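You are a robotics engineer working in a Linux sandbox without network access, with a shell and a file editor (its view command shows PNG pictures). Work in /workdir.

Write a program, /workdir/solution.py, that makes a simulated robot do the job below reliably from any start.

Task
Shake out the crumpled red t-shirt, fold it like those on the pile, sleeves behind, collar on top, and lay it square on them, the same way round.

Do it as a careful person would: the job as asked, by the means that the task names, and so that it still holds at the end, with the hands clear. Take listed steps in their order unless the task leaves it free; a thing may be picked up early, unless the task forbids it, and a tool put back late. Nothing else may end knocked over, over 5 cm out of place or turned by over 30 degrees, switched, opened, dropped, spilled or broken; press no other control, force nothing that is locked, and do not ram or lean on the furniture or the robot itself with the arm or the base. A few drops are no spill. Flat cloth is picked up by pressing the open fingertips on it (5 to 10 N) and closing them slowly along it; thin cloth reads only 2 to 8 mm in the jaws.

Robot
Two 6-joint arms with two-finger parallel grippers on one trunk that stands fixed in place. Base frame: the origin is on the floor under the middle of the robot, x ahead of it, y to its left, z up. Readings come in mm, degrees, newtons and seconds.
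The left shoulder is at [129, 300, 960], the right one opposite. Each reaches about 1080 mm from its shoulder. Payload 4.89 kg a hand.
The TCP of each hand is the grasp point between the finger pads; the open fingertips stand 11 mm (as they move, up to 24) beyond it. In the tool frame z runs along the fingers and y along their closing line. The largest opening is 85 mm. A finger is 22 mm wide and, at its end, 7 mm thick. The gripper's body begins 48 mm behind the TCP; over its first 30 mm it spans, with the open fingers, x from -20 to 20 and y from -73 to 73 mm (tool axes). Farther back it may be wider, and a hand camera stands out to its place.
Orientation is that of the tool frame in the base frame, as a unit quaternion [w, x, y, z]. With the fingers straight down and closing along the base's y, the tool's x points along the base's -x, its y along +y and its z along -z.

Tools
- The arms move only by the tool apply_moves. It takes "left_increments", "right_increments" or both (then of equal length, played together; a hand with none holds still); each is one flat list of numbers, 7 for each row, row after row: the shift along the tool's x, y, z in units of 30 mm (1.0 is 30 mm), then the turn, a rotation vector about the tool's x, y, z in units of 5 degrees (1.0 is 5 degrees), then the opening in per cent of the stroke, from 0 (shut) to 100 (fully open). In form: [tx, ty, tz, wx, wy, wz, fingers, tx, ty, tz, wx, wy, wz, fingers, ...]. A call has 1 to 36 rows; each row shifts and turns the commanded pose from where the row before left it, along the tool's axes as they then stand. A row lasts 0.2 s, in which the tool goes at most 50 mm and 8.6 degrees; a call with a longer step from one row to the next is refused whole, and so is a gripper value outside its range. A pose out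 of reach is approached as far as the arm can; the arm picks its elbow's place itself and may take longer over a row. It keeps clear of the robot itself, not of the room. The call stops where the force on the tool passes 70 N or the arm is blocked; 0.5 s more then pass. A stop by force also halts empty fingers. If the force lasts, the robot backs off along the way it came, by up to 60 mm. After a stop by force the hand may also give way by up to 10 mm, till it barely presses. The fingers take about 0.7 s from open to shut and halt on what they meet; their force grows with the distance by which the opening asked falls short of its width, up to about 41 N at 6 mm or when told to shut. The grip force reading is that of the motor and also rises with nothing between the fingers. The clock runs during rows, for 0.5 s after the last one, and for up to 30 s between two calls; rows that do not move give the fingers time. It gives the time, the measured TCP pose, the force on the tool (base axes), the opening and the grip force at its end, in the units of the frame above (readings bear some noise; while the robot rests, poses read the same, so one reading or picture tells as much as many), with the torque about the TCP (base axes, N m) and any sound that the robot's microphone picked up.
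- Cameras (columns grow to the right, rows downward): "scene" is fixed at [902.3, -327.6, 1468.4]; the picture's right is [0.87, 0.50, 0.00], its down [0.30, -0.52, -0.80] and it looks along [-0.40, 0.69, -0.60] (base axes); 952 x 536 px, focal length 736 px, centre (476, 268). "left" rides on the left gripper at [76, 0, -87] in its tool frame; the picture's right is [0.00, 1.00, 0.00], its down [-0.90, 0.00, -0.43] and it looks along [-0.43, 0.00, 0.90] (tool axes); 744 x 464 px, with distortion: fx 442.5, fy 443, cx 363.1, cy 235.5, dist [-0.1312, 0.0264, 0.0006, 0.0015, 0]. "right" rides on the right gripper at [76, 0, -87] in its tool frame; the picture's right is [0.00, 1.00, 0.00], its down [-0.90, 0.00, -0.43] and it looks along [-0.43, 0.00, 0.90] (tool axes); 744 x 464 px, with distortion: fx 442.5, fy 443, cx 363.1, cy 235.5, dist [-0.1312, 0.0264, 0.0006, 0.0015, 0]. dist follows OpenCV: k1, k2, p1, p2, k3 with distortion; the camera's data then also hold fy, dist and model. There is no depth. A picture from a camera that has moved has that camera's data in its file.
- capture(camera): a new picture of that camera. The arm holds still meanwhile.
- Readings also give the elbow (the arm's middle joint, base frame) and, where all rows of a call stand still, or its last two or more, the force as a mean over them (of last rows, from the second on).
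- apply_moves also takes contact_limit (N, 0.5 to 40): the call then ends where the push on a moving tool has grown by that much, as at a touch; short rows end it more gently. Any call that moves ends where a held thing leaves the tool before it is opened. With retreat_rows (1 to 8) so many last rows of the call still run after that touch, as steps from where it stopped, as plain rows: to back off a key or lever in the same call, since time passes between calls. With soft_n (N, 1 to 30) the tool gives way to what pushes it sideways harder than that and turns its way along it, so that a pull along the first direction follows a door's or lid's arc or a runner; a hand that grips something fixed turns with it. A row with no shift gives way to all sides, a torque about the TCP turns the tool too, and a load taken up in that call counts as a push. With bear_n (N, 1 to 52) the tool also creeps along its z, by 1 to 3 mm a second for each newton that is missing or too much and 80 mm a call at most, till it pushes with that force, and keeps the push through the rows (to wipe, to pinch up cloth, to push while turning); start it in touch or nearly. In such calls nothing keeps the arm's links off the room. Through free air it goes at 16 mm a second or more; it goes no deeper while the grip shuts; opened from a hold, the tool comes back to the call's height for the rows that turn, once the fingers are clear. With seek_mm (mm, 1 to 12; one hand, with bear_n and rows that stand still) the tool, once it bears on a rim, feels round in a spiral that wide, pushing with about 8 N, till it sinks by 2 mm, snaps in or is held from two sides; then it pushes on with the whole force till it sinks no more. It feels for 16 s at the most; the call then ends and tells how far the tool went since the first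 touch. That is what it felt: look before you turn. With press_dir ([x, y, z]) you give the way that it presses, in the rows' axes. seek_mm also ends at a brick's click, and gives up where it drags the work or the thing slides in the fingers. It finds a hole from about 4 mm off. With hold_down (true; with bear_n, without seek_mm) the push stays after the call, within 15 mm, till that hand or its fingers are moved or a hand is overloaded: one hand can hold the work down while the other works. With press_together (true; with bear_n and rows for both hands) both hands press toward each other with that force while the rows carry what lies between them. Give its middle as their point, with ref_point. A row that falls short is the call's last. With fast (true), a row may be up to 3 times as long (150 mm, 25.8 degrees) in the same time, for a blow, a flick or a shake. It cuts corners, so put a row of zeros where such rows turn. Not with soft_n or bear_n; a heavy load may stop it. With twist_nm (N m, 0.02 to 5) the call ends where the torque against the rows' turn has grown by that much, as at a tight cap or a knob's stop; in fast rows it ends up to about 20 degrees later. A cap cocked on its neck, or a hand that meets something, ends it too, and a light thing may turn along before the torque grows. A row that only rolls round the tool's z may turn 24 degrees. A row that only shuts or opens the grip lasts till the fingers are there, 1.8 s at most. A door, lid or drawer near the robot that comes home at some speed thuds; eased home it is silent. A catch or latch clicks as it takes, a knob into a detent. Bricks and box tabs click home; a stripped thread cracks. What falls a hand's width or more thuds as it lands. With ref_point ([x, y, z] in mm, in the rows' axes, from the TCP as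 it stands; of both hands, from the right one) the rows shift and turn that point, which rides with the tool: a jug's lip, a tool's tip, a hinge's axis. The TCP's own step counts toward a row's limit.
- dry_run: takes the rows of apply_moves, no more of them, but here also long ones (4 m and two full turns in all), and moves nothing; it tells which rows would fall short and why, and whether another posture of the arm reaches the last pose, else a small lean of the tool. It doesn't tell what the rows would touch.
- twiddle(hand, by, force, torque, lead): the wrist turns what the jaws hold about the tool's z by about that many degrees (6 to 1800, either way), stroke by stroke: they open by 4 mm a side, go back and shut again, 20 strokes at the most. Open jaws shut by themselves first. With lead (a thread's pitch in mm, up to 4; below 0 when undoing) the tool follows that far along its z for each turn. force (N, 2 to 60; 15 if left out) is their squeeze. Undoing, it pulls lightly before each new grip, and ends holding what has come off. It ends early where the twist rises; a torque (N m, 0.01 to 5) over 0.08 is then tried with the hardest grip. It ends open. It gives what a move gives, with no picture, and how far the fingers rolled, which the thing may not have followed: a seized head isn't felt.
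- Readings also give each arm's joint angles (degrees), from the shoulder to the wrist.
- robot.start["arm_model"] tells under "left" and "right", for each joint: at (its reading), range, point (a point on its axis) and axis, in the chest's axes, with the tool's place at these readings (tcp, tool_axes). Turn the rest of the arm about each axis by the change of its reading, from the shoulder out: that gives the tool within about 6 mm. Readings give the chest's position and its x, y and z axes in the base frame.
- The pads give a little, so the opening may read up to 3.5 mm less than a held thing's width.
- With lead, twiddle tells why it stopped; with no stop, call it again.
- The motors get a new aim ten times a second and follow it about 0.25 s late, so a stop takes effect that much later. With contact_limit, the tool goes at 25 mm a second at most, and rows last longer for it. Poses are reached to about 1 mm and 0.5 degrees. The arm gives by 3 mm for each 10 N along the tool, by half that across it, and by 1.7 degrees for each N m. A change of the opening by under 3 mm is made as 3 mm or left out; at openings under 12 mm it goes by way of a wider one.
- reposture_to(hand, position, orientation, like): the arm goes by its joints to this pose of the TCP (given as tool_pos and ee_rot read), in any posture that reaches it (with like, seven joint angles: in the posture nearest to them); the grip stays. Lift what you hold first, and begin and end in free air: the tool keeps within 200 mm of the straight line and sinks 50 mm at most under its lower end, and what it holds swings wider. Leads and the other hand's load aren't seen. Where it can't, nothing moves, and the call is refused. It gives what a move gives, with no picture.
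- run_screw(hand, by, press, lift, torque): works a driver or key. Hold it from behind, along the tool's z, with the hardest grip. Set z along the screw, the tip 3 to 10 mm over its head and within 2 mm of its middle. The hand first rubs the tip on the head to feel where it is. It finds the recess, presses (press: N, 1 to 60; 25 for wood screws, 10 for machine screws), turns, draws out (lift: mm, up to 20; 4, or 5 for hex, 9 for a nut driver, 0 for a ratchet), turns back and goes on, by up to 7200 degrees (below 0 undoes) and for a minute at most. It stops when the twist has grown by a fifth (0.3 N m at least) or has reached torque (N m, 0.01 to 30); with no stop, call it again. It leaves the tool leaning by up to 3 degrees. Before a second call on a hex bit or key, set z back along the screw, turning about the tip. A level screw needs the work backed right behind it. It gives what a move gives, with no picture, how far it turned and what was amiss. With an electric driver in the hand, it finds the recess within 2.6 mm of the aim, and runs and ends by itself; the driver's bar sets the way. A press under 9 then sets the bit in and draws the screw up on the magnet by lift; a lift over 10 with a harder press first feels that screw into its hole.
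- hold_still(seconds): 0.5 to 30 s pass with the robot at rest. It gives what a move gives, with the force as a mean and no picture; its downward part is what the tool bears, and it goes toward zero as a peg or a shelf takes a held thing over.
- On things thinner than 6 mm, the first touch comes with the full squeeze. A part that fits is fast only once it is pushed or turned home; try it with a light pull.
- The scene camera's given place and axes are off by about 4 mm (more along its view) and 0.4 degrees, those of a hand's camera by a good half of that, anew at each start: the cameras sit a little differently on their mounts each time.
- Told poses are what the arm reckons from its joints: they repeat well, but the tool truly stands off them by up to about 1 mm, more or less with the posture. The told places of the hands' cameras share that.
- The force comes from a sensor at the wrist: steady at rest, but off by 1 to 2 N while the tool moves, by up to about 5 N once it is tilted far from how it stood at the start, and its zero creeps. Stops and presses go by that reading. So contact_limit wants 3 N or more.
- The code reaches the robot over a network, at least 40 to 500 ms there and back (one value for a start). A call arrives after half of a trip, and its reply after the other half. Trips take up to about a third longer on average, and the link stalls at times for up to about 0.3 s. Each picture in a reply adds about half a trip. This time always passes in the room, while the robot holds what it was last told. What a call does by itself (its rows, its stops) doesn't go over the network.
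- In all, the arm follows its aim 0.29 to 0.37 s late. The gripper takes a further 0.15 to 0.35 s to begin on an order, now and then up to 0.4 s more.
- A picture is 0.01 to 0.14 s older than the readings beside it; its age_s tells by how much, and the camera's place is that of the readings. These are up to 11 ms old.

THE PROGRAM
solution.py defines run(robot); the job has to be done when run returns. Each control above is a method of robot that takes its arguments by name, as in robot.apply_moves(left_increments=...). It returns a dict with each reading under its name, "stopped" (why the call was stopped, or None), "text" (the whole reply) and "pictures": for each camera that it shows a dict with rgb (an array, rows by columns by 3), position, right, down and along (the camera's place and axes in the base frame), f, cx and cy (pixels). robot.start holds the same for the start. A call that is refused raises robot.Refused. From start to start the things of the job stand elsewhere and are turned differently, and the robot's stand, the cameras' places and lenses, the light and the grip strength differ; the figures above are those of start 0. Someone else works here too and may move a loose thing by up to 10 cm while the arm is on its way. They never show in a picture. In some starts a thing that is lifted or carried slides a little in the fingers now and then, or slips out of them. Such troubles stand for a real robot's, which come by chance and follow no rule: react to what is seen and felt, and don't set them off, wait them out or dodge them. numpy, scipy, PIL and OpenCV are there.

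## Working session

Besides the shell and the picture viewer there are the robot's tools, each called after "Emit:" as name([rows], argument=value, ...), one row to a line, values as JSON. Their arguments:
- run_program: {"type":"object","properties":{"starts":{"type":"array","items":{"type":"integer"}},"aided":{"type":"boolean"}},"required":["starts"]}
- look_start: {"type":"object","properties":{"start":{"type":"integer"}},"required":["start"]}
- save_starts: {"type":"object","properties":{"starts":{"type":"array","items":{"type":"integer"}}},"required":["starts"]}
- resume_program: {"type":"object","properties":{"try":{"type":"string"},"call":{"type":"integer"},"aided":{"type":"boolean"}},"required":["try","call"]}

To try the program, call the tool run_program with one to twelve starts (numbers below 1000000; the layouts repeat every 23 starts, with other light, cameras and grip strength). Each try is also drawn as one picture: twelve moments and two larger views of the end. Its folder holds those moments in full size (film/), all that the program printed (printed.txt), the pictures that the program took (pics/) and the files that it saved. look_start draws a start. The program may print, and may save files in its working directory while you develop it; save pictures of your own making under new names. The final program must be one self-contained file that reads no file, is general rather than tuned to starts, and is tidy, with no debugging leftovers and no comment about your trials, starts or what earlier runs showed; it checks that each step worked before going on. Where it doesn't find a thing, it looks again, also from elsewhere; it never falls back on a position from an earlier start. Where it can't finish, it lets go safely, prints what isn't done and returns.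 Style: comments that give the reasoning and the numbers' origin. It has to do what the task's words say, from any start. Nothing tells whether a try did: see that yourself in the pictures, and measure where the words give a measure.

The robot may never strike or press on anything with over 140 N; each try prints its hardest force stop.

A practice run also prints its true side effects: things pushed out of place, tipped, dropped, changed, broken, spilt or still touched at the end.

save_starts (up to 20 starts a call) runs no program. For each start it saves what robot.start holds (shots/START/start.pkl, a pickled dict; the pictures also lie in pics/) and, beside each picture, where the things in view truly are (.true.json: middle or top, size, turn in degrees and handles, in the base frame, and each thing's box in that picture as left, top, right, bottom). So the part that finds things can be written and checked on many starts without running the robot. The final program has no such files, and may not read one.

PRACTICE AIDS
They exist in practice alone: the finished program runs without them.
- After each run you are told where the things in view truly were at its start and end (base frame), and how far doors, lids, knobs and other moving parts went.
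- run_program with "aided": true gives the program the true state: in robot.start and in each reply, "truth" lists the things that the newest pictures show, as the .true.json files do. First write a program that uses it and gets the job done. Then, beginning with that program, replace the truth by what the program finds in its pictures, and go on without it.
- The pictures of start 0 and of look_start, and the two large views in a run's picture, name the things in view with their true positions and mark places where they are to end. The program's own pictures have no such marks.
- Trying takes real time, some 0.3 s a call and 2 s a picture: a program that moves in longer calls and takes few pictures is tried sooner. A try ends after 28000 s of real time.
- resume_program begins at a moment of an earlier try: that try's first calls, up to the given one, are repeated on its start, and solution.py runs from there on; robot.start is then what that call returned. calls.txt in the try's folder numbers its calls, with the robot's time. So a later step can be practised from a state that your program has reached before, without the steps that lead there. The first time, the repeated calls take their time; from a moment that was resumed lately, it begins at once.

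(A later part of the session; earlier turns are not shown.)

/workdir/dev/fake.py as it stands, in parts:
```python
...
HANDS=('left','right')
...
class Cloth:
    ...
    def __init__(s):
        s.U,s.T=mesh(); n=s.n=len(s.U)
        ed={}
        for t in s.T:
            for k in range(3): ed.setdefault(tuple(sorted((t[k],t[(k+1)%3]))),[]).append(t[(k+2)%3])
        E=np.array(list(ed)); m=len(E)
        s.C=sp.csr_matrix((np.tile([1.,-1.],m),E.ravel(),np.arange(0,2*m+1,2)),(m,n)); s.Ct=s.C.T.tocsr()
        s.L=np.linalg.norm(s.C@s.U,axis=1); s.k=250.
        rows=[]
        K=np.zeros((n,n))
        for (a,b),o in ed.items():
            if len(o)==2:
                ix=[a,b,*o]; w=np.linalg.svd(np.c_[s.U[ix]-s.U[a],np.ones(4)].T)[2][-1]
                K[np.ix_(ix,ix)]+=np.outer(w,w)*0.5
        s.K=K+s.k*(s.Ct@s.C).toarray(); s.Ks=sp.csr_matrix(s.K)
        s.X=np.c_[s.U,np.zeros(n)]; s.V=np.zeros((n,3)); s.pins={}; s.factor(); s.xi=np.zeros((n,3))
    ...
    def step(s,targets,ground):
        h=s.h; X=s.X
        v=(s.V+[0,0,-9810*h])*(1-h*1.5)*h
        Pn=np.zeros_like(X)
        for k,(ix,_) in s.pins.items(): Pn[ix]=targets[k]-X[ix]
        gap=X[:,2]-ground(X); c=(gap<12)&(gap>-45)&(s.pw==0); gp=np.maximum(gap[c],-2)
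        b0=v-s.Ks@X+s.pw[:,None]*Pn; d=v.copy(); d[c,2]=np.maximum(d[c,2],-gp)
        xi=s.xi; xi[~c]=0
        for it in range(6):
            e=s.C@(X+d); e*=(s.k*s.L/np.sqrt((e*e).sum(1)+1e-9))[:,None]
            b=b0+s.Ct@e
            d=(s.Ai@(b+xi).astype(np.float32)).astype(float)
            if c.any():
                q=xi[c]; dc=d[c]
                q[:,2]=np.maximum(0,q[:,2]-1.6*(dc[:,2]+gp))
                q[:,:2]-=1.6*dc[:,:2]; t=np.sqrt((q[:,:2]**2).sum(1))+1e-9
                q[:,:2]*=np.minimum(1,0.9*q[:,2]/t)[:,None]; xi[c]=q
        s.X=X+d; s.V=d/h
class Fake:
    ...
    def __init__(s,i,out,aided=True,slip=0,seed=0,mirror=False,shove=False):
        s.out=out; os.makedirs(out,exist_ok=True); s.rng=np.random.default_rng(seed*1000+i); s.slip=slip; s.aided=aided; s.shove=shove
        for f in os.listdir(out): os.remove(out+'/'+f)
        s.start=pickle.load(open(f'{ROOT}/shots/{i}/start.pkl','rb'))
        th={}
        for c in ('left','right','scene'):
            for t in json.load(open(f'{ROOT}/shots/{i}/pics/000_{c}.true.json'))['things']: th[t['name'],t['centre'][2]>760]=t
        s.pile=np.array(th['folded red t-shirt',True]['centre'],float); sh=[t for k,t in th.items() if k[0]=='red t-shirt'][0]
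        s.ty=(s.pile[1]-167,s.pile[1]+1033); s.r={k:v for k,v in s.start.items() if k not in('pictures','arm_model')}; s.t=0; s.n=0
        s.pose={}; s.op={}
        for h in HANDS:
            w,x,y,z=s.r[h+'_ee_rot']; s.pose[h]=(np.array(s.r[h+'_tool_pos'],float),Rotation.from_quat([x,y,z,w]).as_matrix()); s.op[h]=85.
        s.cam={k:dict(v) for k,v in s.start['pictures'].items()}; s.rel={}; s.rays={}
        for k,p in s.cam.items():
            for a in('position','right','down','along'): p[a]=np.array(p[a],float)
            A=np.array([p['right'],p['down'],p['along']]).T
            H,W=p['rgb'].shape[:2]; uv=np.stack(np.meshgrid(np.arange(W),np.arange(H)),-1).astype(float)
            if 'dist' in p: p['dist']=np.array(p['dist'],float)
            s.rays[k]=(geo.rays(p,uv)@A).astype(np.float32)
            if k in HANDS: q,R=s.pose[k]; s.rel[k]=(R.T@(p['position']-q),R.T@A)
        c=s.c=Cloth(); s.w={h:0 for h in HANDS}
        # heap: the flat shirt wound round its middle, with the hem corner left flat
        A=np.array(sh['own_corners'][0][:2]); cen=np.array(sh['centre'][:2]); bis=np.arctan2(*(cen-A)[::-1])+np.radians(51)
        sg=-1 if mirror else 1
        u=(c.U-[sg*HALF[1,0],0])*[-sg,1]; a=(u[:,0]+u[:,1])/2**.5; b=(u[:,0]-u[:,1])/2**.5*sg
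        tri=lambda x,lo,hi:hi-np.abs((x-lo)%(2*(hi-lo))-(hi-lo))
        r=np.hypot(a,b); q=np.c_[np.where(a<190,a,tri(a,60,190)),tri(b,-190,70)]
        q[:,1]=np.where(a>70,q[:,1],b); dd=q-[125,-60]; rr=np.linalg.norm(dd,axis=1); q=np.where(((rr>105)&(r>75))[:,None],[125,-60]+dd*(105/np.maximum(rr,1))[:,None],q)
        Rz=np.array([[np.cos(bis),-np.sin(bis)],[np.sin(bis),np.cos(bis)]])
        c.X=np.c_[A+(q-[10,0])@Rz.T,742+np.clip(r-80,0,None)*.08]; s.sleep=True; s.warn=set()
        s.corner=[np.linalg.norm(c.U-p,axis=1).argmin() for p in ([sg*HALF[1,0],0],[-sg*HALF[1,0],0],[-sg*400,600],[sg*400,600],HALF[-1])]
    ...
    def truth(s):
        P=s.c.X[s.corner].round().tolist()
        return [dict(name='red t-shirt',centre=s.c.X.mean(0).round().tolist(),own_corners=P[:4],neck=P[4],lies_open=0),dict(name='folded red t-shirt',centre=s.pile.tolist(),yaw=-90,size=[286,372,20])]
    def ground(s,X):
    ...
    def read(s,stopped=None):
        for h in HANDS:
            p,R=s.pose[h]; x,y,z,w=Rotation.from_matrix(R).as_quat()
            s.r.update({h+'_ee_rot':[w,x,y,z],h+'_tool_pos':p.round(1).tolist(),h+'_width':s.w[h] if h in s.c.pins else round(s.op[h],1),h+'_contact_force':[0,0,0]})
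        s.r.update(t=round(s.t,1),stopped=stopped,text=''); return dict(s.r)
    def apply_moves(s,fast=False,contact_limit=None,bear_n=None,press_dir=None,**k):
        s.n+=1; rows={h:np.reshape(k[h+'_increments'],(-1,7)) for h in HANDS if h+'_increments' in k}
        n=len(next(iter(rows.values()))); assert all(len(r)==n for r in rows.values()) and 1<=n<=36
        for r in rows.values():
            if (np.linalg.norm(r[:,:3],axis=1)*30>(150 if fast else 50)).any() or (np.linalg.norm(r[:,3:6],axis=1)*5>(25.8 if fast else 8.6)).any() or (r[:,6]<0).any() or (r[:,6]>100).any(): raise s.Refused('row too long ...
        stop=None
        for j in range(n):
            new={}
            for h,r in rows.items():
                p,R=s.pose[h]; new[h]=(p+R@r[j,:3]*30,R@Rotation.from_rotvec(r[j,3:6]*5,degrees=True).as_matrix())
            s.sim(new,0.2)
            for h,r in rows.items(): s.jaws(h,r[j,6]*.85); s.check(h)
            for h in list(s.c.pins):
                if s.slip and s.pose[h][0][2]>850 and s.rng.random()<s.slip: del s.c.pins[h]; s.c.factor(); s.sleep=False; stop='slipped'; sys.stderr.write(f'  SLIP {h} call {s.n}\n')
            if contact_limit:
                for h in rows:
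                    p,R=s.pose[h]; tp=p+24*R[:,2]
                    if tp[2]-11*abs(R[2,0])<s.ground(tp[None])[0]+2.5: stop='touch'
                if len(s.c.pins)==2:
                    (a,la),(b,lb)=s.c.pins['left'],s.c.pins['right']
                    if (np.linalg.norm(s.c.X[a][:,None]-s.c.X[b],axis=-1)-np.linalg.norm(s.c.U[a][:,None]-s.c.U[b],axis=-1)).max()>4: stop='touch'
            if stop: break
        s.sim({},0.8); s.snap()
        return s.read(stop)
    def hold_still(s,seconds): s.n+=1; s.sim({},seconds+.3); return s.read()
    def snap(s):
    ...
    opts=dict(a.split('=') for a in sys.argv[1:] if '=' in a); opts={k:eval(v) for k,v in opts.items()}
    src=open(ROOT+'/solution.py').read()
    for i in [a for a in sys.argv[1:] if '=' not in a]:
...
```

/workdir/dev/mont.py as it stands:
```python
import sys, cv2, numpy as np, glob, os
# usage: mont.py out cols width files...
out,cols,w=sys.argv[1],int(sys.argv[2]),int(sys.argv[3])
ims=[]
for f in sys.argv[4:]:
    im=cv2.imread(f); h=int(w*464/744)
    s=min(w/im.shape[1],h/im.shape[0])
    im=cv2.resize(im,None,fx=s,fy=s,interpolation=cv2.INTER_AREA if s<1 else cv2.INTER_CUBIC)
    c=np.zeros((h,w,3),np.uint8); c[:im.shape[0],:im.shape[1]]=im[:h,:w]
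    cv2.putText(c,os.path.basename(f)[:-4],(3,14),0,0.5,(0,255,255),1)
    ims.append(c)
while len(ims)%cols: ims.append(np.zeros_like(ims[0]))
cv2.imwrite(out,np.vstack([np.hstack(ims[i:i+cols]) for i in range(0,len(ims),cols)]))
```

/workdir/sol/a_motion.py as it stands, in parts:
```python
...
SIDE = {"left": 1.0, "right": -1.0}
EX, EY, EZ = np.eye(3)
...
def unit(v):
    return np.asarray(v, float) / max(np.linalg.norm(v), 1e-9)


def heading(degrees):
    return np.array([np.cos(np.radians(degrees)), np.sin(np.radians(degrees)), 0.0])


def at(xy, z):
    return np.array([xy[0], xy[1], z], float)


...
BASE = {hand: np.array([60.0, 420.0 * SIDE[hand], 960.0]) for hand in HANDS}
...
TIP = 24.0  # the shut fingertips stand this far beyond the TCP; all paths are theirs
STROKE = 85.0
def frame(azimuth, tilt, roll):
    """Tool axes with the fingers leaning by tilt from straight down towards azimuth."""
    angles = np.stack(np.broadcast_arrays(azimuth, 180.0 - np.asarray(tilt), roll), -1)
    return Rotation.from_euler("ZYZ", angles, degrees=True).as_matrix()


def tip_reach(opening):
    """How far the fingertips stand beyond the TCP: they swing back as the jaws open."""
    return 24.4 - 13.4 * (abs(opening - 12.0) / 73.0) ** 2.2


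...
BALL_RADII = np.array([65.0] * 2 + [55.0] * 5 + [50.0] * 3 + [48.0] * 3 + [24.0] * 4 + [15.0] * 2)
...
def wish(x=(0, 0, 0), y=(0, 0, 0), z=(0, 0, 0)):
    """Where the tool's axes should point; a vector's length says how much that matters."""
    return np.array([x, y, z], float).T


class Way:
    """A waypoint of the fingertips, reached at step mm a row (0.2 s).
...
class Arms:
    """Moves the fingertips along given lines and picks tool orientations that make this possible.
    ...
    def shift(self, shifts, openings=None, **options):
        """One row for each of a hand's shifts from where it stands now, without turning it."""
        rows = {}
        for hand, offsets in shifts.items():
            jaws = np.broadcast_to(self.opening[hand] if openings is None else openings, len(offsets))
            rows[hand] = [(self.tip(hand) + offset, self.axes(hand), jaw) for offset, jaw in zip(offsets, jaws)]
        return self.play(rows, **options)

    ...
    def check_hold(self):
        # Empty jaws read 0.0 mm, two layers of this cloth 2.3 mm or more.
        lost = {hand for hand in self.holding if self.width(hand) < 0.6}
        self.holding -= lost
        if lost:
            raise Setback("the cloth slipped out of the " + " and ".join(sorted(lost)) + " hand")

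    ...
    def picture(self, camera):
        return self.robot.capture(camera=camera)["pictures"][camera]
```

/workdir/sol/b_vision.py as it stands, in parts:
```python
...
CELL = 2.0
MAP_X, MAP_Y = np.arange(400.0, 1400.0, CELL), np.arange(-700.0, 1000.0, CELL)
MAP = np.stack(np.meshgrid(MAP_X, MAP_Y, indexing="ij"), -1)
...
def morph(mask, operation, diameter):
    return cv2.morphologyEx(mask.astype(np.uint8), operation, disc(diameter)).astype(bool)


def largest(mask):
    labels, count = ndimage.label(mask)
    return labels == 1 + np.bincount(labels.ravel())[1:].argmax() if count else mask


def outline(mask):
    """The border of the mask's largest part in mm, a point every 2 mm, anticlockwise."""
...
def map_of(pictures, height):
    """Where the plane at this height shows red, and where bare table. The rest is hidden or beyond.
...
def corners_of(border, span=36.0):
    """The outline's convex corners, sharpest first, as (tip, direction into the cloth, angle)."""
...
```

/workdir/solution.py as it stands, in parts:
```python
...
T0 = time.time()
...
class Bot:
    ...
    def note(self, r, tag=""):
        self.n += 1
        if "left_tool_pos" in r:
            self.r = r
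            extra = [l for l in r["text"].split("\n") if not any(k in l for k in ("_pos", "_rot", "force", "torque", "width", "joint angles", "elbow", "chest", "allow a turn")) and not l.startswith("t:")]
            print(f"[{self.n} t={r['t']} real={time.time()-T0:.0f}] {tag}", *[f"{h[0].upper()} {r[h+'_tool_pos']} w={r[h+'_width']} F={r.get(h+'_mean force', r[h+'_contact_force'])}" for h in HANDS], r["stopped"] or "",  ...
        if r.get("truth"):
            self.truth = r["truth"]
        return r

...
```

View /workdir/out/a.png

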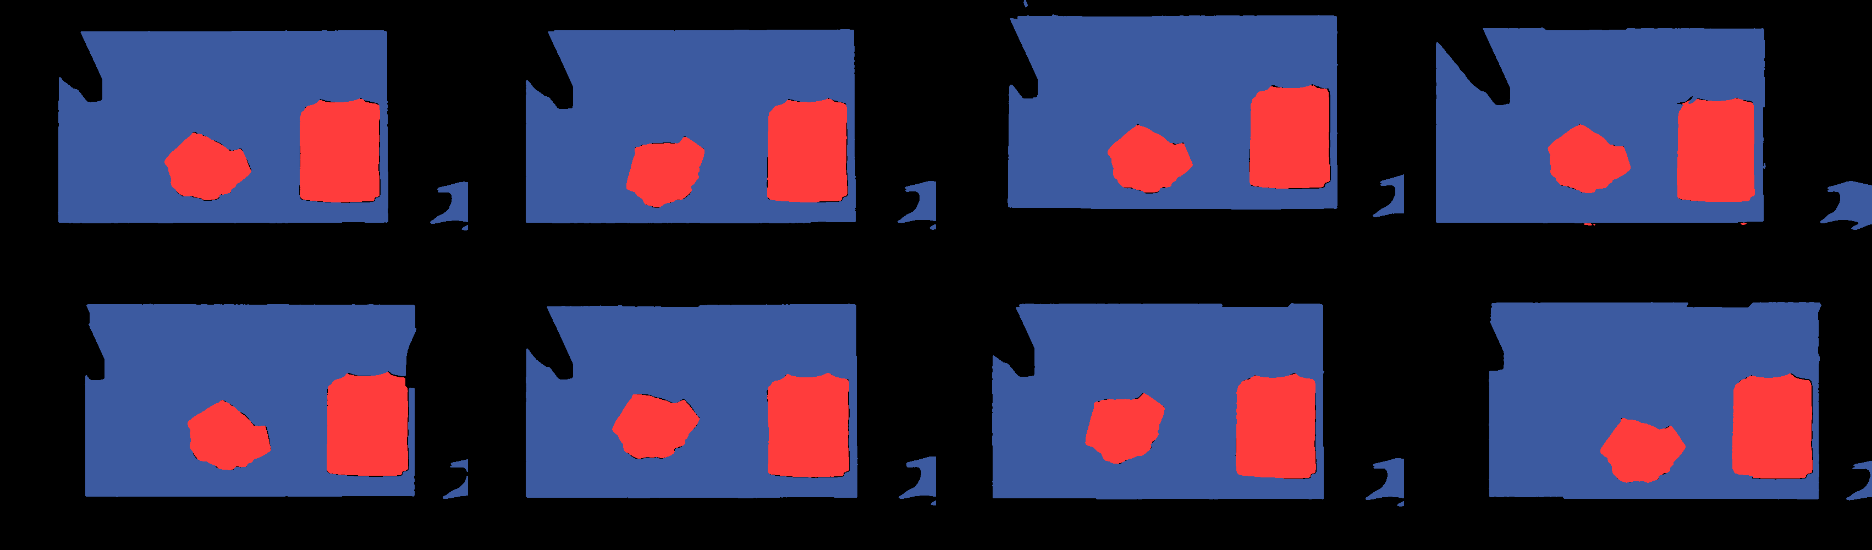

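```bash
cd /workdir && cat > dev/log.py <<'EOF'

import time, traceback, builtins
LOG = open("log.txt", "w"); T0 = time.time()
def note(*a):
    LOG.write(" ".join(np.array2string(v.round(), separator=",", max_line_width=999).replace(" ", "").replace(".", "").replace("\n", "") if isinstance(v, np.ndarray) else str(v) for v in a) + "\n"); LOG.flush()
class Logged:
    def __init__(s, robot):
        s.robot, s.start, s.Refused, s.n, s.truth = robot, robot.start, robot.Refused, 0, None
        s.keep(robot.start)
    def keep(s, r):
        for t in r.get("truth") or []:
            if t["name"] == "red t-shirt": s.truth = t; return True
    def who(s):
        return "/".join(f.name for f in traceback.extract_stack() if f.filename.endswith("solution.py") and f.name not in ("who", "show", "apply_moves", "hold_still", "play", "move", "shift", "run", "<module>", "capture", "picture", "<listcomp>", "do"))
    def show(s, r, n):
        s.n += 1
        extra = [l for l in r["text"].split("\n") if l and not any(k in l for k in ("_pos", "_rot", "_force", "mean force", "torque", "width", "joint angles", "elbow", "chest", "allow a turn")) and not l.startswith("t:")]
        note(f"[{s.n} t={r['t']} r={time.time()-T0:.0f} n={n}]", s.who(), *[v for h in HANDS for v in (h[0].upper(), np.array(r[h + '_tool_pos']), r[h + '_width'], np.array(r[h + '_contact_force']))], r["stopped"] or "", *extra)
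        return r
    def apply_moves(s, **k):
        return s.show(s.robot.apply_moves(**k), len(k.get("left_increments") or k["right_increments"]) // 7)
    def hold_still(s, **k):
        return s.show(s.robot.hold_still(**k), 0)
    def capture(s, **k):
        r = s.robot.capture(**k); s.n += 1
        if s.keep(r): note(f"  {s.n} pic", k["camera"], np.array(s.truth["own_corners"]), np.array(s.truth["neck"]), s.truth.get("lies_open"), s.truth.get("top_z"), np.array(s.truth.get("corners", [0])))
        else: note(f"  {s.n} pic", k["camera"])
        return r
_move = Arms.move
def move(self, *a, **k):
    self.fault = 0
    try: return _move(self, *a, **k)
    finally:
        if self.fault > 0: note("   FAULT", round(self.fault, 1))
Arms.move = move
EOF
cat > dev/e3.py <<'EOF'

TABLE = 740.0
WIDTH, LENGTH, SPAN = 456.0, 692.0, 712.0

def looking(azimuth=0.0, tilt=0.0, roll=0.0):
    return 3 * frame(azimuth, tilt, roll)

ACROSS = wish(y=1.5 * EY, z=-0.3 * EZ)

class Job:
    def __init__(self, robot):
        self.robot = robot
        self.arms = Arms(robot)

    def clearance(self, balls):
        x, y, z = np.moveaxis(balls, -1, 0)
        over_pile = (abs(x - self.pile[0]) < 186 + BALL_RADII) & (abs(y - self.pile[1]) < 143 + BALL_RADII)
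        below = np.where(over_pile, 779.0, np.where(x > self.front - BALL_RADII, TABLE, 0.0))
        gaps = np.minimum(self.wall - y, self.back - x) - 25
        gaps[:, :-2] = np.minimum(gaps, z - below - 5)[:, :-2]
        return (gaps - BALL_RADII).min(1)

    def view(self, **places):
        ways = {}
        for h, p in places.items():
            self.arms.opening[h] = STROKE
            ways[h] = [Way(p if len(p) == 3 else at(p, 1290), looking())]
        self.arms.move(**ways)
        return [self.arms.picture(h) for h in places]

    def survey(self):
        pictures = self.view(left=(650, 300), right=(630, -200))
        red, bare = map_of(pictures, TABLE)
        top = largest(morph(red | bare, cv2.MORPH_OPEN, 60))
        rows, columns = np.flatnonzero(top.sum(1) > 150), np.flatnonzero(top.sum(0) > 100)
        self.front, self.back, self.wall = MAP_X[rows[0]], MAP_X[rows[-1]], MAP_Y[columns[-1]]
        self.top = top
        red, _ = map_of(pictures[1:], 775)
        m = largest(morph(red & (MAP[..., 1] < self.wall - 860), cv2.MORPH_OPEN, 100))
        lo, hi = MAP[m].min(0), MAP[m].max(0)
        self.pile = np.array([lo[0] + 184, (lo[1] + hi[1]) / 2])
        note("room", self.front, self.back, self.wall, self.pile, lo, hi)
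        self.arms.clearance = self.clearance

    def pinch(self, spots, opening=42.0, press=2.5, anchor=None, least=1.0):
        arms = self.arms
        ways = {}
        for h, (xy, wishes) in spots.items():
            arms.opening[h] = opening
            ways[h] = [Way(at(xy, TABLE + 90), wishes), Way(at(xy, TABLE + 28), 2 * wishes, 70, level=True)]
        arms.move(**ways)
        jaws = np.array([1, 1, 0.7, 0.35, 0]) * opening
        shifts = {}
        for h in spots:
            axes = arms.axes(h)
            note("   pinch", h, arms.tip(h), "z", axes[:, 2] * 100, "x", axes[:, 0] * 100)
            heights = TABLE + press + np.array([6, 0, 0, 0, 0]) + 11 * abs(axes[2, 0]) + (TIP - tip_reach(jaws)) * axes[2, 2]
            shifts[h] = np.outer(heights - arms.tip(h)[2], EZ)
            if anchor: shifts[h] += np.outer((opening - jaws) / 2, anchor[h])
        arms.shift(shifts, jaws)
        arms.holding |= set(spots)
        arms.check_hold()

    def let_go(self, hands, opening=40.0, spread=None):
        arms = self.arms
        arms.holding -= set(hands)
        shifts = {}
        for h in hands:
            out = spread[h] * opening / 2 if spread else np.zeros(3)
            back = -arms.axes(h)[:, 2]
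            lift = EZ * abs(arms.axes(h)[2, 1]) * opening / 2
            shifts[h] = [out / 2 + lift / 2, out + lift, out + lift + 0.1 * EZ, out + lift + 25 * back + 5 * EZ, out + lift + 50 * back + 25 * EZ, out + lift + 60 * back + 70 * EZ]
        arms.shift(shifts, [opening / 2] + [opening] * 5)

    def shake(self, hands, way=-90 * EZ, times=2):
        self.arms.shift({h: [way, way, 0 * way, 0 * way] * times for h in hands})

    def carry(self, path, middle, span, wishes=None, **options):
        """path rows: x, z, step"""
        wishes = wishes or {h: ACROSS for h in HANDS}
        return self.arms.move(**{h: [Way((p[0], middle + SIDE[h] * span / 2, p[1]), wishes[h] + (p[3] if len(p) > 3 else 0), p[2]) for p in path] for h in HANDS}, **options)

    def truth(self):
        t = self.robot.truth
        return np.array(t["own_corners"], float), np.array(t["neck"], float)

    def hang(self):
        arms = self.arms
        arms.opening["right"] = STROKE
        side = Way((470, -80, 1250), looking(35, 70, -90))
        arms.move(left=[Way(arms.tip("left") + [-20, 0, 150], step=70), Way((790, 220, 1620), step=100)], right=[Way(arms.tip("right")), side])
        self.shake(["left"])
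        arms.picture("right")

    def take_low(self, depth):
        arms = self.arms
        target = arms.tip("left") - depth * EZ
        way = unit(at(target - BASE["right"], 0))
        w = wish(z=3 * way, x=-2 * EZ)
        arms.move(right=[Way(target - 200 * way, w)])
        arms.picture("right")
        arms.move(right=[Way(target + 25 * way, w, 60)])
        arms.shift({"right": [EZ * 0.1, EZ * 0.2]}, [30, 0])
        arms.holding.add("right")
        arms.check_hold()
        return np.linalg.norm(arms.tip("left") - arms.tip("right"))

    def spread(self, span):
        arms = self.arms
        mid = 380 - span / 2
        self.carry([(740, 1450, 80)], mid, span)
        self.shake(HANDS, -70 * EZ)
        arms.picture("scene")
        self.carry([(625, 1260, 70), (640, 1190, 45), (1020, 810, 45)], mid, span)
        self.let_go(["right"], 50)
        return self.view(right=(620, 20, 1230))

    def do(self, v):
        arms = self.arms
        self.survey()
        oc, _ = self.truth(); c = np.array(self.robot.truth["centre"])
        inward = heading(np.degrees(np.arctan2(*(c - oc[0])[1::-1])) + 51)
        def corner(h, p, inward):
            close = np.cross(EZ, inward)
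            close *= np.sign(close @ np.cross(EZ, at(p, 0) - BASE[h]))
            return p[:2], wish(y=close, z=-0.5 * EZ)
        self.pinch({"left": corner("left", oc[0] + 16 * inward, inward)})
        self.hang()
        span = self.take_low(v["depth"]) - 15
        for attempt in range(2):
            red, bare = map_of(self.spread(span), TABLE + 3)
            oc, _ = self.truth()
            border = outline(largest(red & (MAP[..., 1] > self.pile[1] + 160)))
            cs = corners_of(border)
            tip, inward, angle = min(cs, key=lambda c: np.linalg.norm(c[0] - oc[1, :2]))
            note("B", tip, angle, oc[1], "dist", np.linalg.norm(tip - arms.tip("left")[:2]))
            if np.linalg.norm(tip - oc[1, :2]) < 30:
                break
            tip, inward, angle = min([c for c in cs if c[0][0] > 600], key=lambda c: c[0][0])
            self.pinch({"right": corner("right", at(tip + 24 * inward, 0), at(inward, 0))})
            span = np.linalg.norm(arms.tip("left") - arms.tip("right"))
        else:
            return
        self.pinch({"right": corner("right", at(tip + 24 * inward, 0), at(inward, 0))})
        # hem hold
        mid = min(self.pile[1] + 490, 310)
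        arms.move(**{h: [Way(arms.tip(h) + [0, 0, 120], step=70), Way((750, mid + SIDE[h] * 185, 1490), ACROSS, 90)] for h in HANDS})
        self.carry([(750, 1490, 5)], mid, 470, contact_limit=4)
        span = arms.tip("left")[1] - arms.tip("right")[1] - 12
        note("hem span", span + 12)
        self.carry([(750, 1490, 40)], mid, span)
        self.shake(HANDS, v["shake"])
        arms.picture("scene")
        down, s = TABLE + LENGTH - 15, v["step"]
        self.carry([(610, down + 50, 60), (610, down + 40, 60), (1010, down - 360, s), (880, down - 490, 60), (1010, 775, 60)], mid, span)
        self.let_go(HANDS)
        pictures = self.view(left=(640, mid + 130, 1250), right=(560, mid - 200, 1150))
        red, bare = map_of(pictures, TABLE + 3)
        oc, neck = self.truth()
        self.view(left=(640, neck[1], 950))
        def edge(y, far=False):
            xs = MAP_X[red[:, int((y - MAP_Y[0]) / CELL)] & (MAP_X > 560) & (MAP_X < 1200)]
            return xs[-1] if far else xs[0]
        # shoulders
        half = v["half"]
        along = v["mode"] == "along"
        wishes = {h: ACROSS if along else wish(x=1.5 * SIDE[h] * EY, z=-0.3 * EZ) for h in HANDS}
        spots = {h: (np.array([edge(neck[1] + SIDE[h] * half) + v["inset"], neck[1] + SIDE[h] * half]), wishes[h] + wish(z=-EZ)) for h in HANDS}
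        note("shoulders", spots["left"][0], spots["right"][0])
        self.pinch(spots, v["op"], anchor={h: -SIDE[h] * EY for h in HANDS} if along else None)
        span = np.linalg.norm(arms.tip("left") - arms.tip("right")) + 2
        held = v["inset"] + (0 if along else v["op"] / 2)
        drop = 662 - held
        self.carry([(arms.tip("left")[0] + 20, 880, 60), (760, TABLE + drop + 90, 90)], mid, span, wishes)
        self.shake(HANDS, v["shake"], 1)
        arms.picture("scene")
        down = TABLE + drop
        turn = drop / 2 + 40
        self.carry([(620, down + 45, 50), (620, down + 40, 50), (620, down + 35, 50), (655 + turn, down - turn, s), (655 + turn, down - turn, s)], mid, span, wishes)
        self.carry([(800, 905, s, wish(z=-2 * EZ))], mid, span, wishes)
        arms.picture("left"); arms.picture("right"); arms.picture("scene")
        oc, _ = self.truth()
        hem = {"left": oc[0], "right": oc[1]}
        mid = (oc[0, 1] + oc[1, 1]) / 2
        lean = wish(z=2 * unit(EX - EZ)) if not along else wish(z=2 * unit(0.4 * EX - EZ))
        arms.move(**{h: [Way((hem[h][0] - 8 - v["over"] + held + dx, mid + SIDE[h] * span / 2, z), wishes[h] + lean, 30) for dx, z in ((25, 790), (0, 762))] for h in HANDS})
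        self.let_go(HANDS, v["op"] if along else 26, {h: SIDE[h] * EY for h in HANDS} if along else None)
        pictures = self.view(left=(660, mid + 60, 1200), right=(640, self.pile[1] + 60, 1250))
        red, bare = map_of(pictures[:1], TABLE + 6)
        oc, neck = self.truth()
        # side fold
        y = neck[1] - 143
        near, far = edge(y), edge(y, True)
        collar = min(edge(neck[1] + d) for d in range(-90, 91, 4))
        note("packet", collar, near, far)
        line = lambda a, k=1.5: {"left": wish(x=k * heading(a)), "right": wish(x=-k * heading(a))}
        e = line(0)
        spots = {"right": (np.array([near + v["jin"], y]), e["right"] + wish(z=-EZ)), "left": (np.array([far - 24, y]), e["left"] + wish(z=-EZ))}
        self.pinch(spots, v["jop"], v["press"])
        span = far - 24 - near - v["jin"]
        top, ridge = 781.0, v["jop"] / 2
        x = self.pile[0] - 184 + (362 - (far - collar)) / 2 + 24 + span / 2
        py = self.pile[1]
        def pose(c, a, step, extra=None):
            return {h: Way(np.array(c) + SIDE[h] * span / 2 * heading(a), line(a)[h] + (extra[h] if extra else wish(z=-0.3 * EZ)), step) for h in HANDS}
        def go(poses):
            arms.move(**{h: [p[h] for p in poses] for h in HANDS})
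        high = top + SPAN / 2 + 143 - ridge + 20
        cx = (far - 24 + near + v["jin"]) / 2
        start = py - 143 + (high - top) - (286 - ridge) + 10
        go([pose((cx, y + 30, 860), 0, 40), pose((790, 150, high), 20, 70)] + [pose((790 + (x - 790) * k / 5, 150 + (start - 150) * k / 5, high), 20 + 160 * k / 5, 60) for k in range(1, 6)])
        arms.picture("scene")
        end = {"left": wish(z=2 * unit(-EY - EZ)), "right": wish(z=unit(-EY - EZ))}
        go([pose((x, py - 143, top + 286 - ridge - 10), 180, s), pose((x, py - 143, top + 286 - ridge - 10), 180, s)])
        arms.picture("scene")
        go([pose((x, py + 143 - ridge - 30, top + 55), 180, s, end), pose((x, py + 143 - ridge, top + 26), 180, 20, end)])
        arms.picture("scene")
        self.let_go(HANDS, 30)
        self.view(left=(620, py + 420, 1200), right=(700, py, 1150))
        arms.picture("scene")

BASEV = dict(depth=650, shake=-80 * EZ, step=45, half=190, mode="edge", inset=12, op=42, over=5, jin=35, jop=46, press=3.5)
VARS = {758: {}, 773: dict(mode="along", inset=20, op=36, jop=56, shake=70 * EX, half=195, depth=680),
        760: dict(inset=26, op=38, over=15, jin=42, step=32, depth=620), 799: dict(shake=70 * EX, jop=38, press=2.5, half=170, step=38),
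        789: dict(mode="along", inset=18, op=30, half=205, over=0, jin=28, depth=700), 743: dict(inset=16, half=205, jop=60, press=4.5, over=10, step=32)}

def run(robot):
    robot = Logged(robot)
    c = robot.truth["centre"][0]
    v = {**BASEV, **VARS[min(VARS, key=lambda k: abs(k - c))]}
    note(v)
    try:
        Job(robot).do(v)
    except Exception:
        note(traceback.format_exc())
        for c in ("scene", "left", "right"): robot.capture(camera=c)
EOF
cat sol/a_motion.py sol/b_vision.py dev/log.py dev/e3.py > solution.py; python3 dev/fake.py 0; cut -c1-220 out/f0/log.txt
```

```text
start 0: t=57 real=9 x [-218.  190.] y [235. 628.] neck [-182.  435.  -17.]
{'depth': 650, 'shake': array([ -0.,  -0., -80.]), 'step': 32, 'half': 205, 'mode': 'edge', 'inset': 16, 'op': 42, 'over': 10, 'jin': 35, 'jop': 60, 'press': 4.5}
[1 t=1.6 r=0 n=4] survey/view L [650,300,1314] 85.0 [0,0,0] R [630,-200,1314] 85.0 [0,0,0] 
  2 pic left [[877,196,742],[778,337,772],[786,162,800],[804,151,781]] [749,241,793] 0 None [0]
  3 pic right [[877,196,742],[778,337,772],[786,162,800],[804,151,781]] [749,241,793] 0 None [0]
room 592.0 1288.0 798.0 [846,-233] [662,-376] [1022,-90]
[4 t=4.7 r=0 n=7] pinch L [864,187,792] 42.0 [0,0,0] R [630,-200,1314] 85.0 [0,0,0] 
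   pinch left [864,187,768] z [0,-0,-100] x [-81,-59,-0]
[5 t=6.5 r=1 n=5] pinch L [864,187,767] 4 [0,0,0] R [630,-200,1314] 85.0 [0,0,0] 
[6 t=10.9 r=1 n=18] hang L [768,226,1628] 4 [0,0,0] R [453,-94,1258] 85.0 [0,0,0] 
[7 t=13.3 r=2 n=8] hang/shake L [768,226,1628] 4 [0,0,0] R [453,-94,1258] 85.0 [0,0,0] 
  8 pic right [[758,243,1642],[679,134,1244],[760,249,864],[801,188,1080]] [754,152,988] 0 None [0]
[9 t=15.9 r=2 n=7] take_low L [768,226,1628] 4 [0,0,0] R [622,72,970] 85.0 [0,0,0] 
  10 pic right [[758,243,1642],[671,134,1245],[800,236,866],[807,213,1077]] [774,198,973] 0 None [0]
[11 t=18.0 r=2 n=4] take_low L [768,226,1628] 4 [0,0,0] R [791,221,970] 85.0 [0,0,0] 
[12 t=19.2 r=2 n=2] take_low L [768,226,1628] 4 [0,0,0] R [791,221,970] 5.0 [0,0,0] 
[13 t=22.4 r=3 n=12] spread/carry L [725,381,1468] 4 [0,0,0] R [725,-255,1468] 5.0 [0,0,0] 
[14 t=24.8 r=3 n=8] spread/shake L [725,381,1468] 4 [0,0,0] R [725,-255,1468] 5.0 [0,0,0] 
  15 pic scene [[725,381,1493],[742,113,1188],[672,-282,1398],[763,-120,1262]] [703,-255,1497] 0 None [0]
[16 t=30.2 r=4 n=21] spread/carry L [1012,380,833] 4 [0,0,0] R [1012,-254,833] 5.0 [0,0,0] 
[17 t=32.2 r=4 n=6] spread/let_go L [1012,380,833] 4 [0,0,0] R [991,-253,959] 50.0 [0,0,0] 
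[18 t=34.0 r=5 n=5] spread/view L [1012,380,833] 4 [0,0,0] R [620,20,1254] 85.0 [0,0,0] 
  19 pic right [[1021,380,855],[862,152,742],[1008,-89,745],[992,-3,745]] [1004,-72,745] 0 None [0]
B [833,184] 133.6409615540828 [862,152,742] dist 271.48697807371593
[20 t=36.3 r=5 n=5] pinch L [1012,380,833] 4 [0,0,0] R [844,123,791] 42.0 [0,0,0] 
   pinch right [852,125,768] z [32,11,-94] x [-89,-31,-34]
[21 t=38.1 r=5 n=5] pinch L [1012,380,833] 4 [0,0,0] R [844,123,769] 4 [0,0,0] 
[22 t=41.3 r=6 n=12] spread/carry L [725,381,1468] 4 [0,0,0] R [719,66,1462] 4 [0,0,0] 
[23 t=43.7 r=6 n=8] spread/shake L [725,381,1468] 4 [0,0,0] R [719,66,1462] 4 [0,0,0] 
  24 pic scene [[725,381,1493],[729,67,1475],[790,67,957],[712,326,896]] [752,121,969] 0 None [0]
[25 t=49.2 r=7 n=21] spread/carry L [1012,380,833] 4 [0,0,0] R [1004,60,825] 4 [0,0,0] 
[26 t=51.2 r=7 n=6] spread/let_go L [1012,380,833] 4 [0,0,0] R [963,39,944] 50.0 [0,0,0] 
[27 t=53.0 r=8 n=5] spread/view L [1012,380,833] 4 [0,0,0] R [617,17,1254] 85.0 [0,0,0] 
  28 pic right [[1021,380,855],[978,17,747],[747,27,743],[845,134,743]] [665,226,742] 0 None [0]
B [1073,28] 110.34922246335306 [978,17,747] dist 355.9811955850534
[29 t=55.2 r=8 n=5] pinch L [1012,380,833] 4 [0,0,0] R [666,177,792] 42.0 [0,0,0] 
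   pinch right [666,177,768] z [0,0,-100] x [-93,-38,-0]
[30 t=57.0 r=9 n=5] pinch L [1012,380,833] 4 [0,0,0] R [666,177,767] 4 [0,0,0] 
```

```bash
cd /workdir && python3 dev/mont.py out/a.png 5 380 out/f0/v0{06,12,13,14,16,18,21,22,25}.png out/f0/0{08,19,28}_right.png
```

```text
(no output)
```

View /workdir/out/a.png

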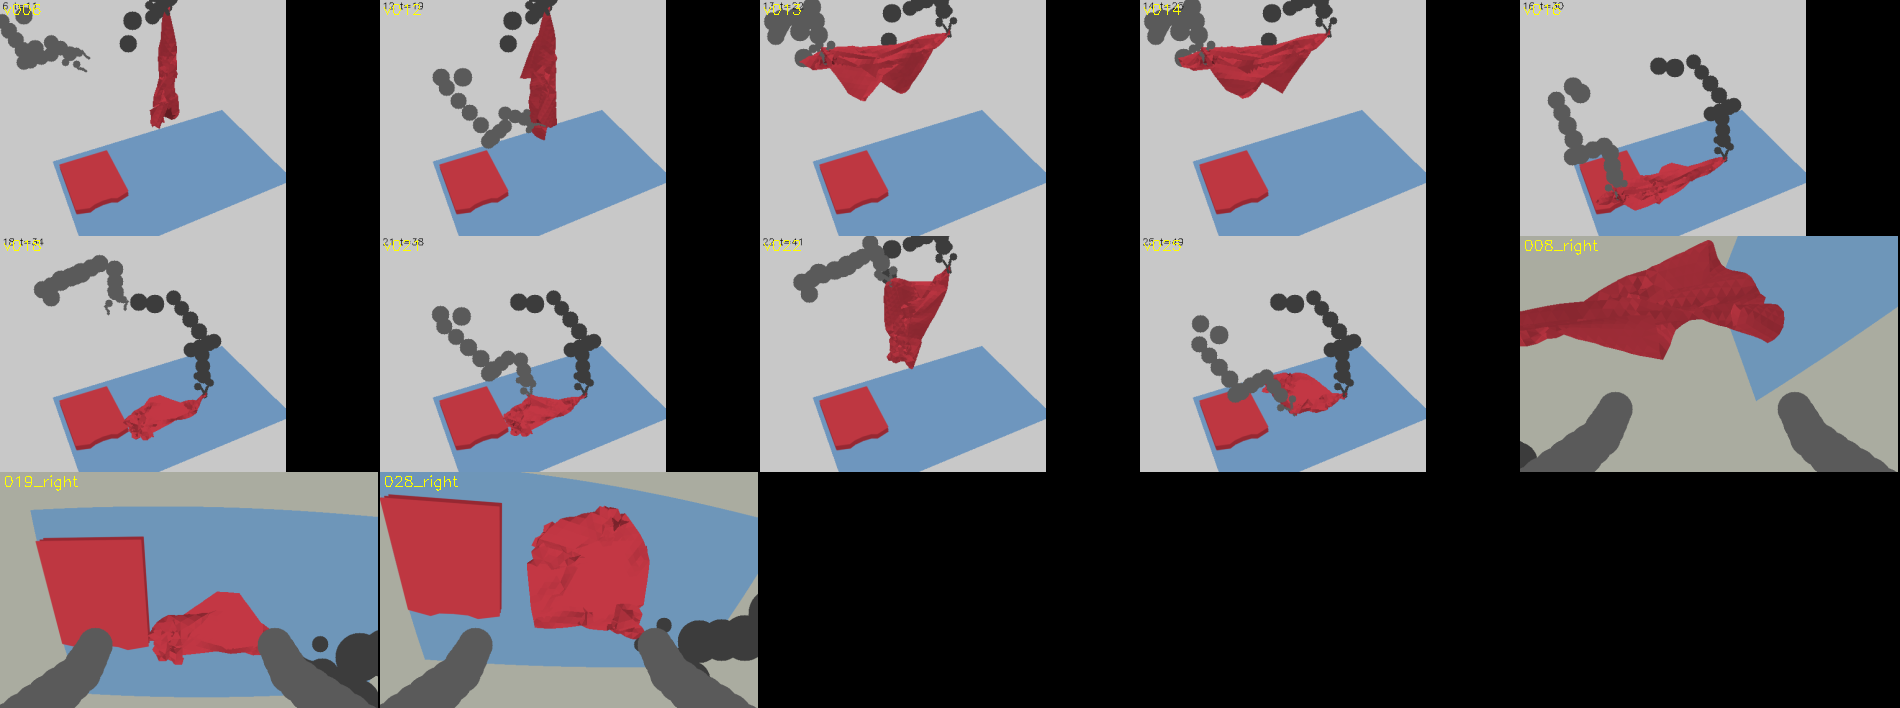

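```bash
cd /workdir && python3 - <<'EOF'
s=open('dev/fake.py').read()
s=s.replace("e=s.C@(X+d); e*=(s.k*s.L/np.sqrt((e*e).sum(1)+1e-9))[:,None]","e=s.C@(X+d); l=np.sqrt((e*e).sum(1)+1e-9); e*=(s.k*np.where(l>s.L,s.L,l+.04*(s.L-l))/l)[:,None]")
s=s.replace("s.k=250.","s.k=70.").replace("range(6):\n            e=","range(10):\n            e=").replace("np.outer(w,w)*0.5","np.outer(w,w)*0.25").replace("h=0.01\n","h=0.00666\n").replace("s.k=70.","s.k=45.").replace("*0.25\n","*0.12\n")
open('dev/fake.py','w').write(s)
EOF
python3 dev/fake.py 0; grep -v "^\[" out/f0/log.txt | cut -c1-220;  python3 dev/mont.py out/a.png 6 310 $(ls out/f0/v*.png | tail -n +4 | head -36)
```

```text
start 0: t=114 real=34 x [-153.  174.] y [-116.  172.] neck [170.  41.  -3.]
{'depth': 650, 'shake': array([ -0.,  -0., -80.]), 'step': 32, 'half': 205, 'mode': 'edge', 'inset': 16, 'op': 42, 'over': 10, 'jin': 35, 'jop': 60, 'press': 4.5}
  2 pic left [[877,196,742],[778,337,772],[786,162,800],[804,151,781]] [749,241,793] 0 None [0]
  3 pic right [[877,196,742],[778,337,772],[786,162,800],[804,151,781]] [749,241,793] 0 None [0]
room 592.0 1288.0 798.0 [846,-233] [662,-376] [1022,-90]
   pinch left [864,187,768] z [0,-0,-100] x [-81,-59,-0]
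  8 pic right [[758,243,1642],[688,250,1201],[809,224,832],[859,183,1028]] [748,326,928] 0 None [0]
  10 pic right [[758,243,1642],[684,246,1201],[820,219,832],[853,171,1028]] [751,323,927] 0 None [0]
  15 pic scene [[725,381,1493],[712,95,1154],[671,-223,1355],[716,-184,1325]] [726,-292,1293] 0 None [0]
  19 pic right [[1021,380,855],[791,110,742],[979,-205,781],[1030,-49,742]] [931,-271,781] 0 None [0]
B [792,110] 93.19395349971796 [791,110,742] dist 353.0032168681425
   pinch right [816,111,768] z [17,2,-98] x [-98,-9,-17]
hem span 400.0020026740471
  26 pic scene [[735,450,1533],[722,42,1482],[695,19,920],[719,488,904]] [744,235,843] 0 None [0]
  30 pic left [[1053,452,742],[1008,26,742],[681,-19,742],[712,539,742]] [762,220,742] 0 None [0]
  31 pic right [[1053,452,742],[1008,26,742],[681,-19,742],[712,539,742]] [762,220,742] 0 None [0]
  33 pic left [[1053,452,742],[1008,26,742],[681,-19,742],[712,539,742]] [762,220,742] 0 None [0]
shoulders [728,425] [732,15]
   pinch left [728,425,768] z [0,0,-100] x [-1,100,-0]
   pinch right [732,15,768] z [0,0,-100] x [-8,-100,-0]
  38 pic scene [[798,507,943],[727,70,929],[741,48,1423],[780,473,1348]] [791,270,1398] 0 None [0]
  41 pic left [[917,423,742],[719,63,742],[781,44,887],[827,478,800]] [840,268,852] 0 None [0]
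  42 pic right [[917,423,742],[719,63,742],[781,43,886],[826,478,800]] [839,268,852] 0 None [0]
  43 pic scene [[917,423,742],[718,64,742],[782,43,886],[826,478,800]] [839,268,852] 0 None [0]
  47 pic left [[918,417,742],[714,62,742],[679,29,742],[949,462,742]] [826,255,742] 0 None [0]
  48 pic right [[918,417,742],[714,62,742],[679,29,742],[949,462,742]] [826,255,742] 0 None [0]
packet 716.0 698.0 980.0
   pinch right [733,112,768] z [17,3,-98] x [-97,-14,-17]
   pinch left [956,112,768] z [17,3,-98] x [97,19,17]
  52 pic scene [[947,-164,897],[963,-160,1257],[926,-203,1195],[937,-132,781]] [961,-157,1113] 0 None [0]
  54 pic scene [[970,-254,781],[971,-400,1022],[978,-444,953],[882,-172,781]] [947,-368,878] 0 None [0]
  56 pic scene [[958,-214,781],[965,-145,818],[1015,-171,781],[879,-180,781]] [1004,-160,781] 0 None [0]
  59 pic left [[957,-216,781],[913,-111,781],[1023,-117,782],[872,-180,781]] [1021,-189,765] 0 None [0]
  60 pic right [[957,-216,781],[912,-111,781],[995,-115,786],[872,-180,781]] [1021,-203,781] 0 None [0]
  61 pic scene [[957,-216,781],[912,-111,781],[960,-71,795],[872,-180,781]] [1021,-192,766] 0 None [0]  WARN call 58 right reach [ 935. -110.  943.] j=[  16.   74.    0.    7.  -16. -135.] slack=-12 gap=87
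```

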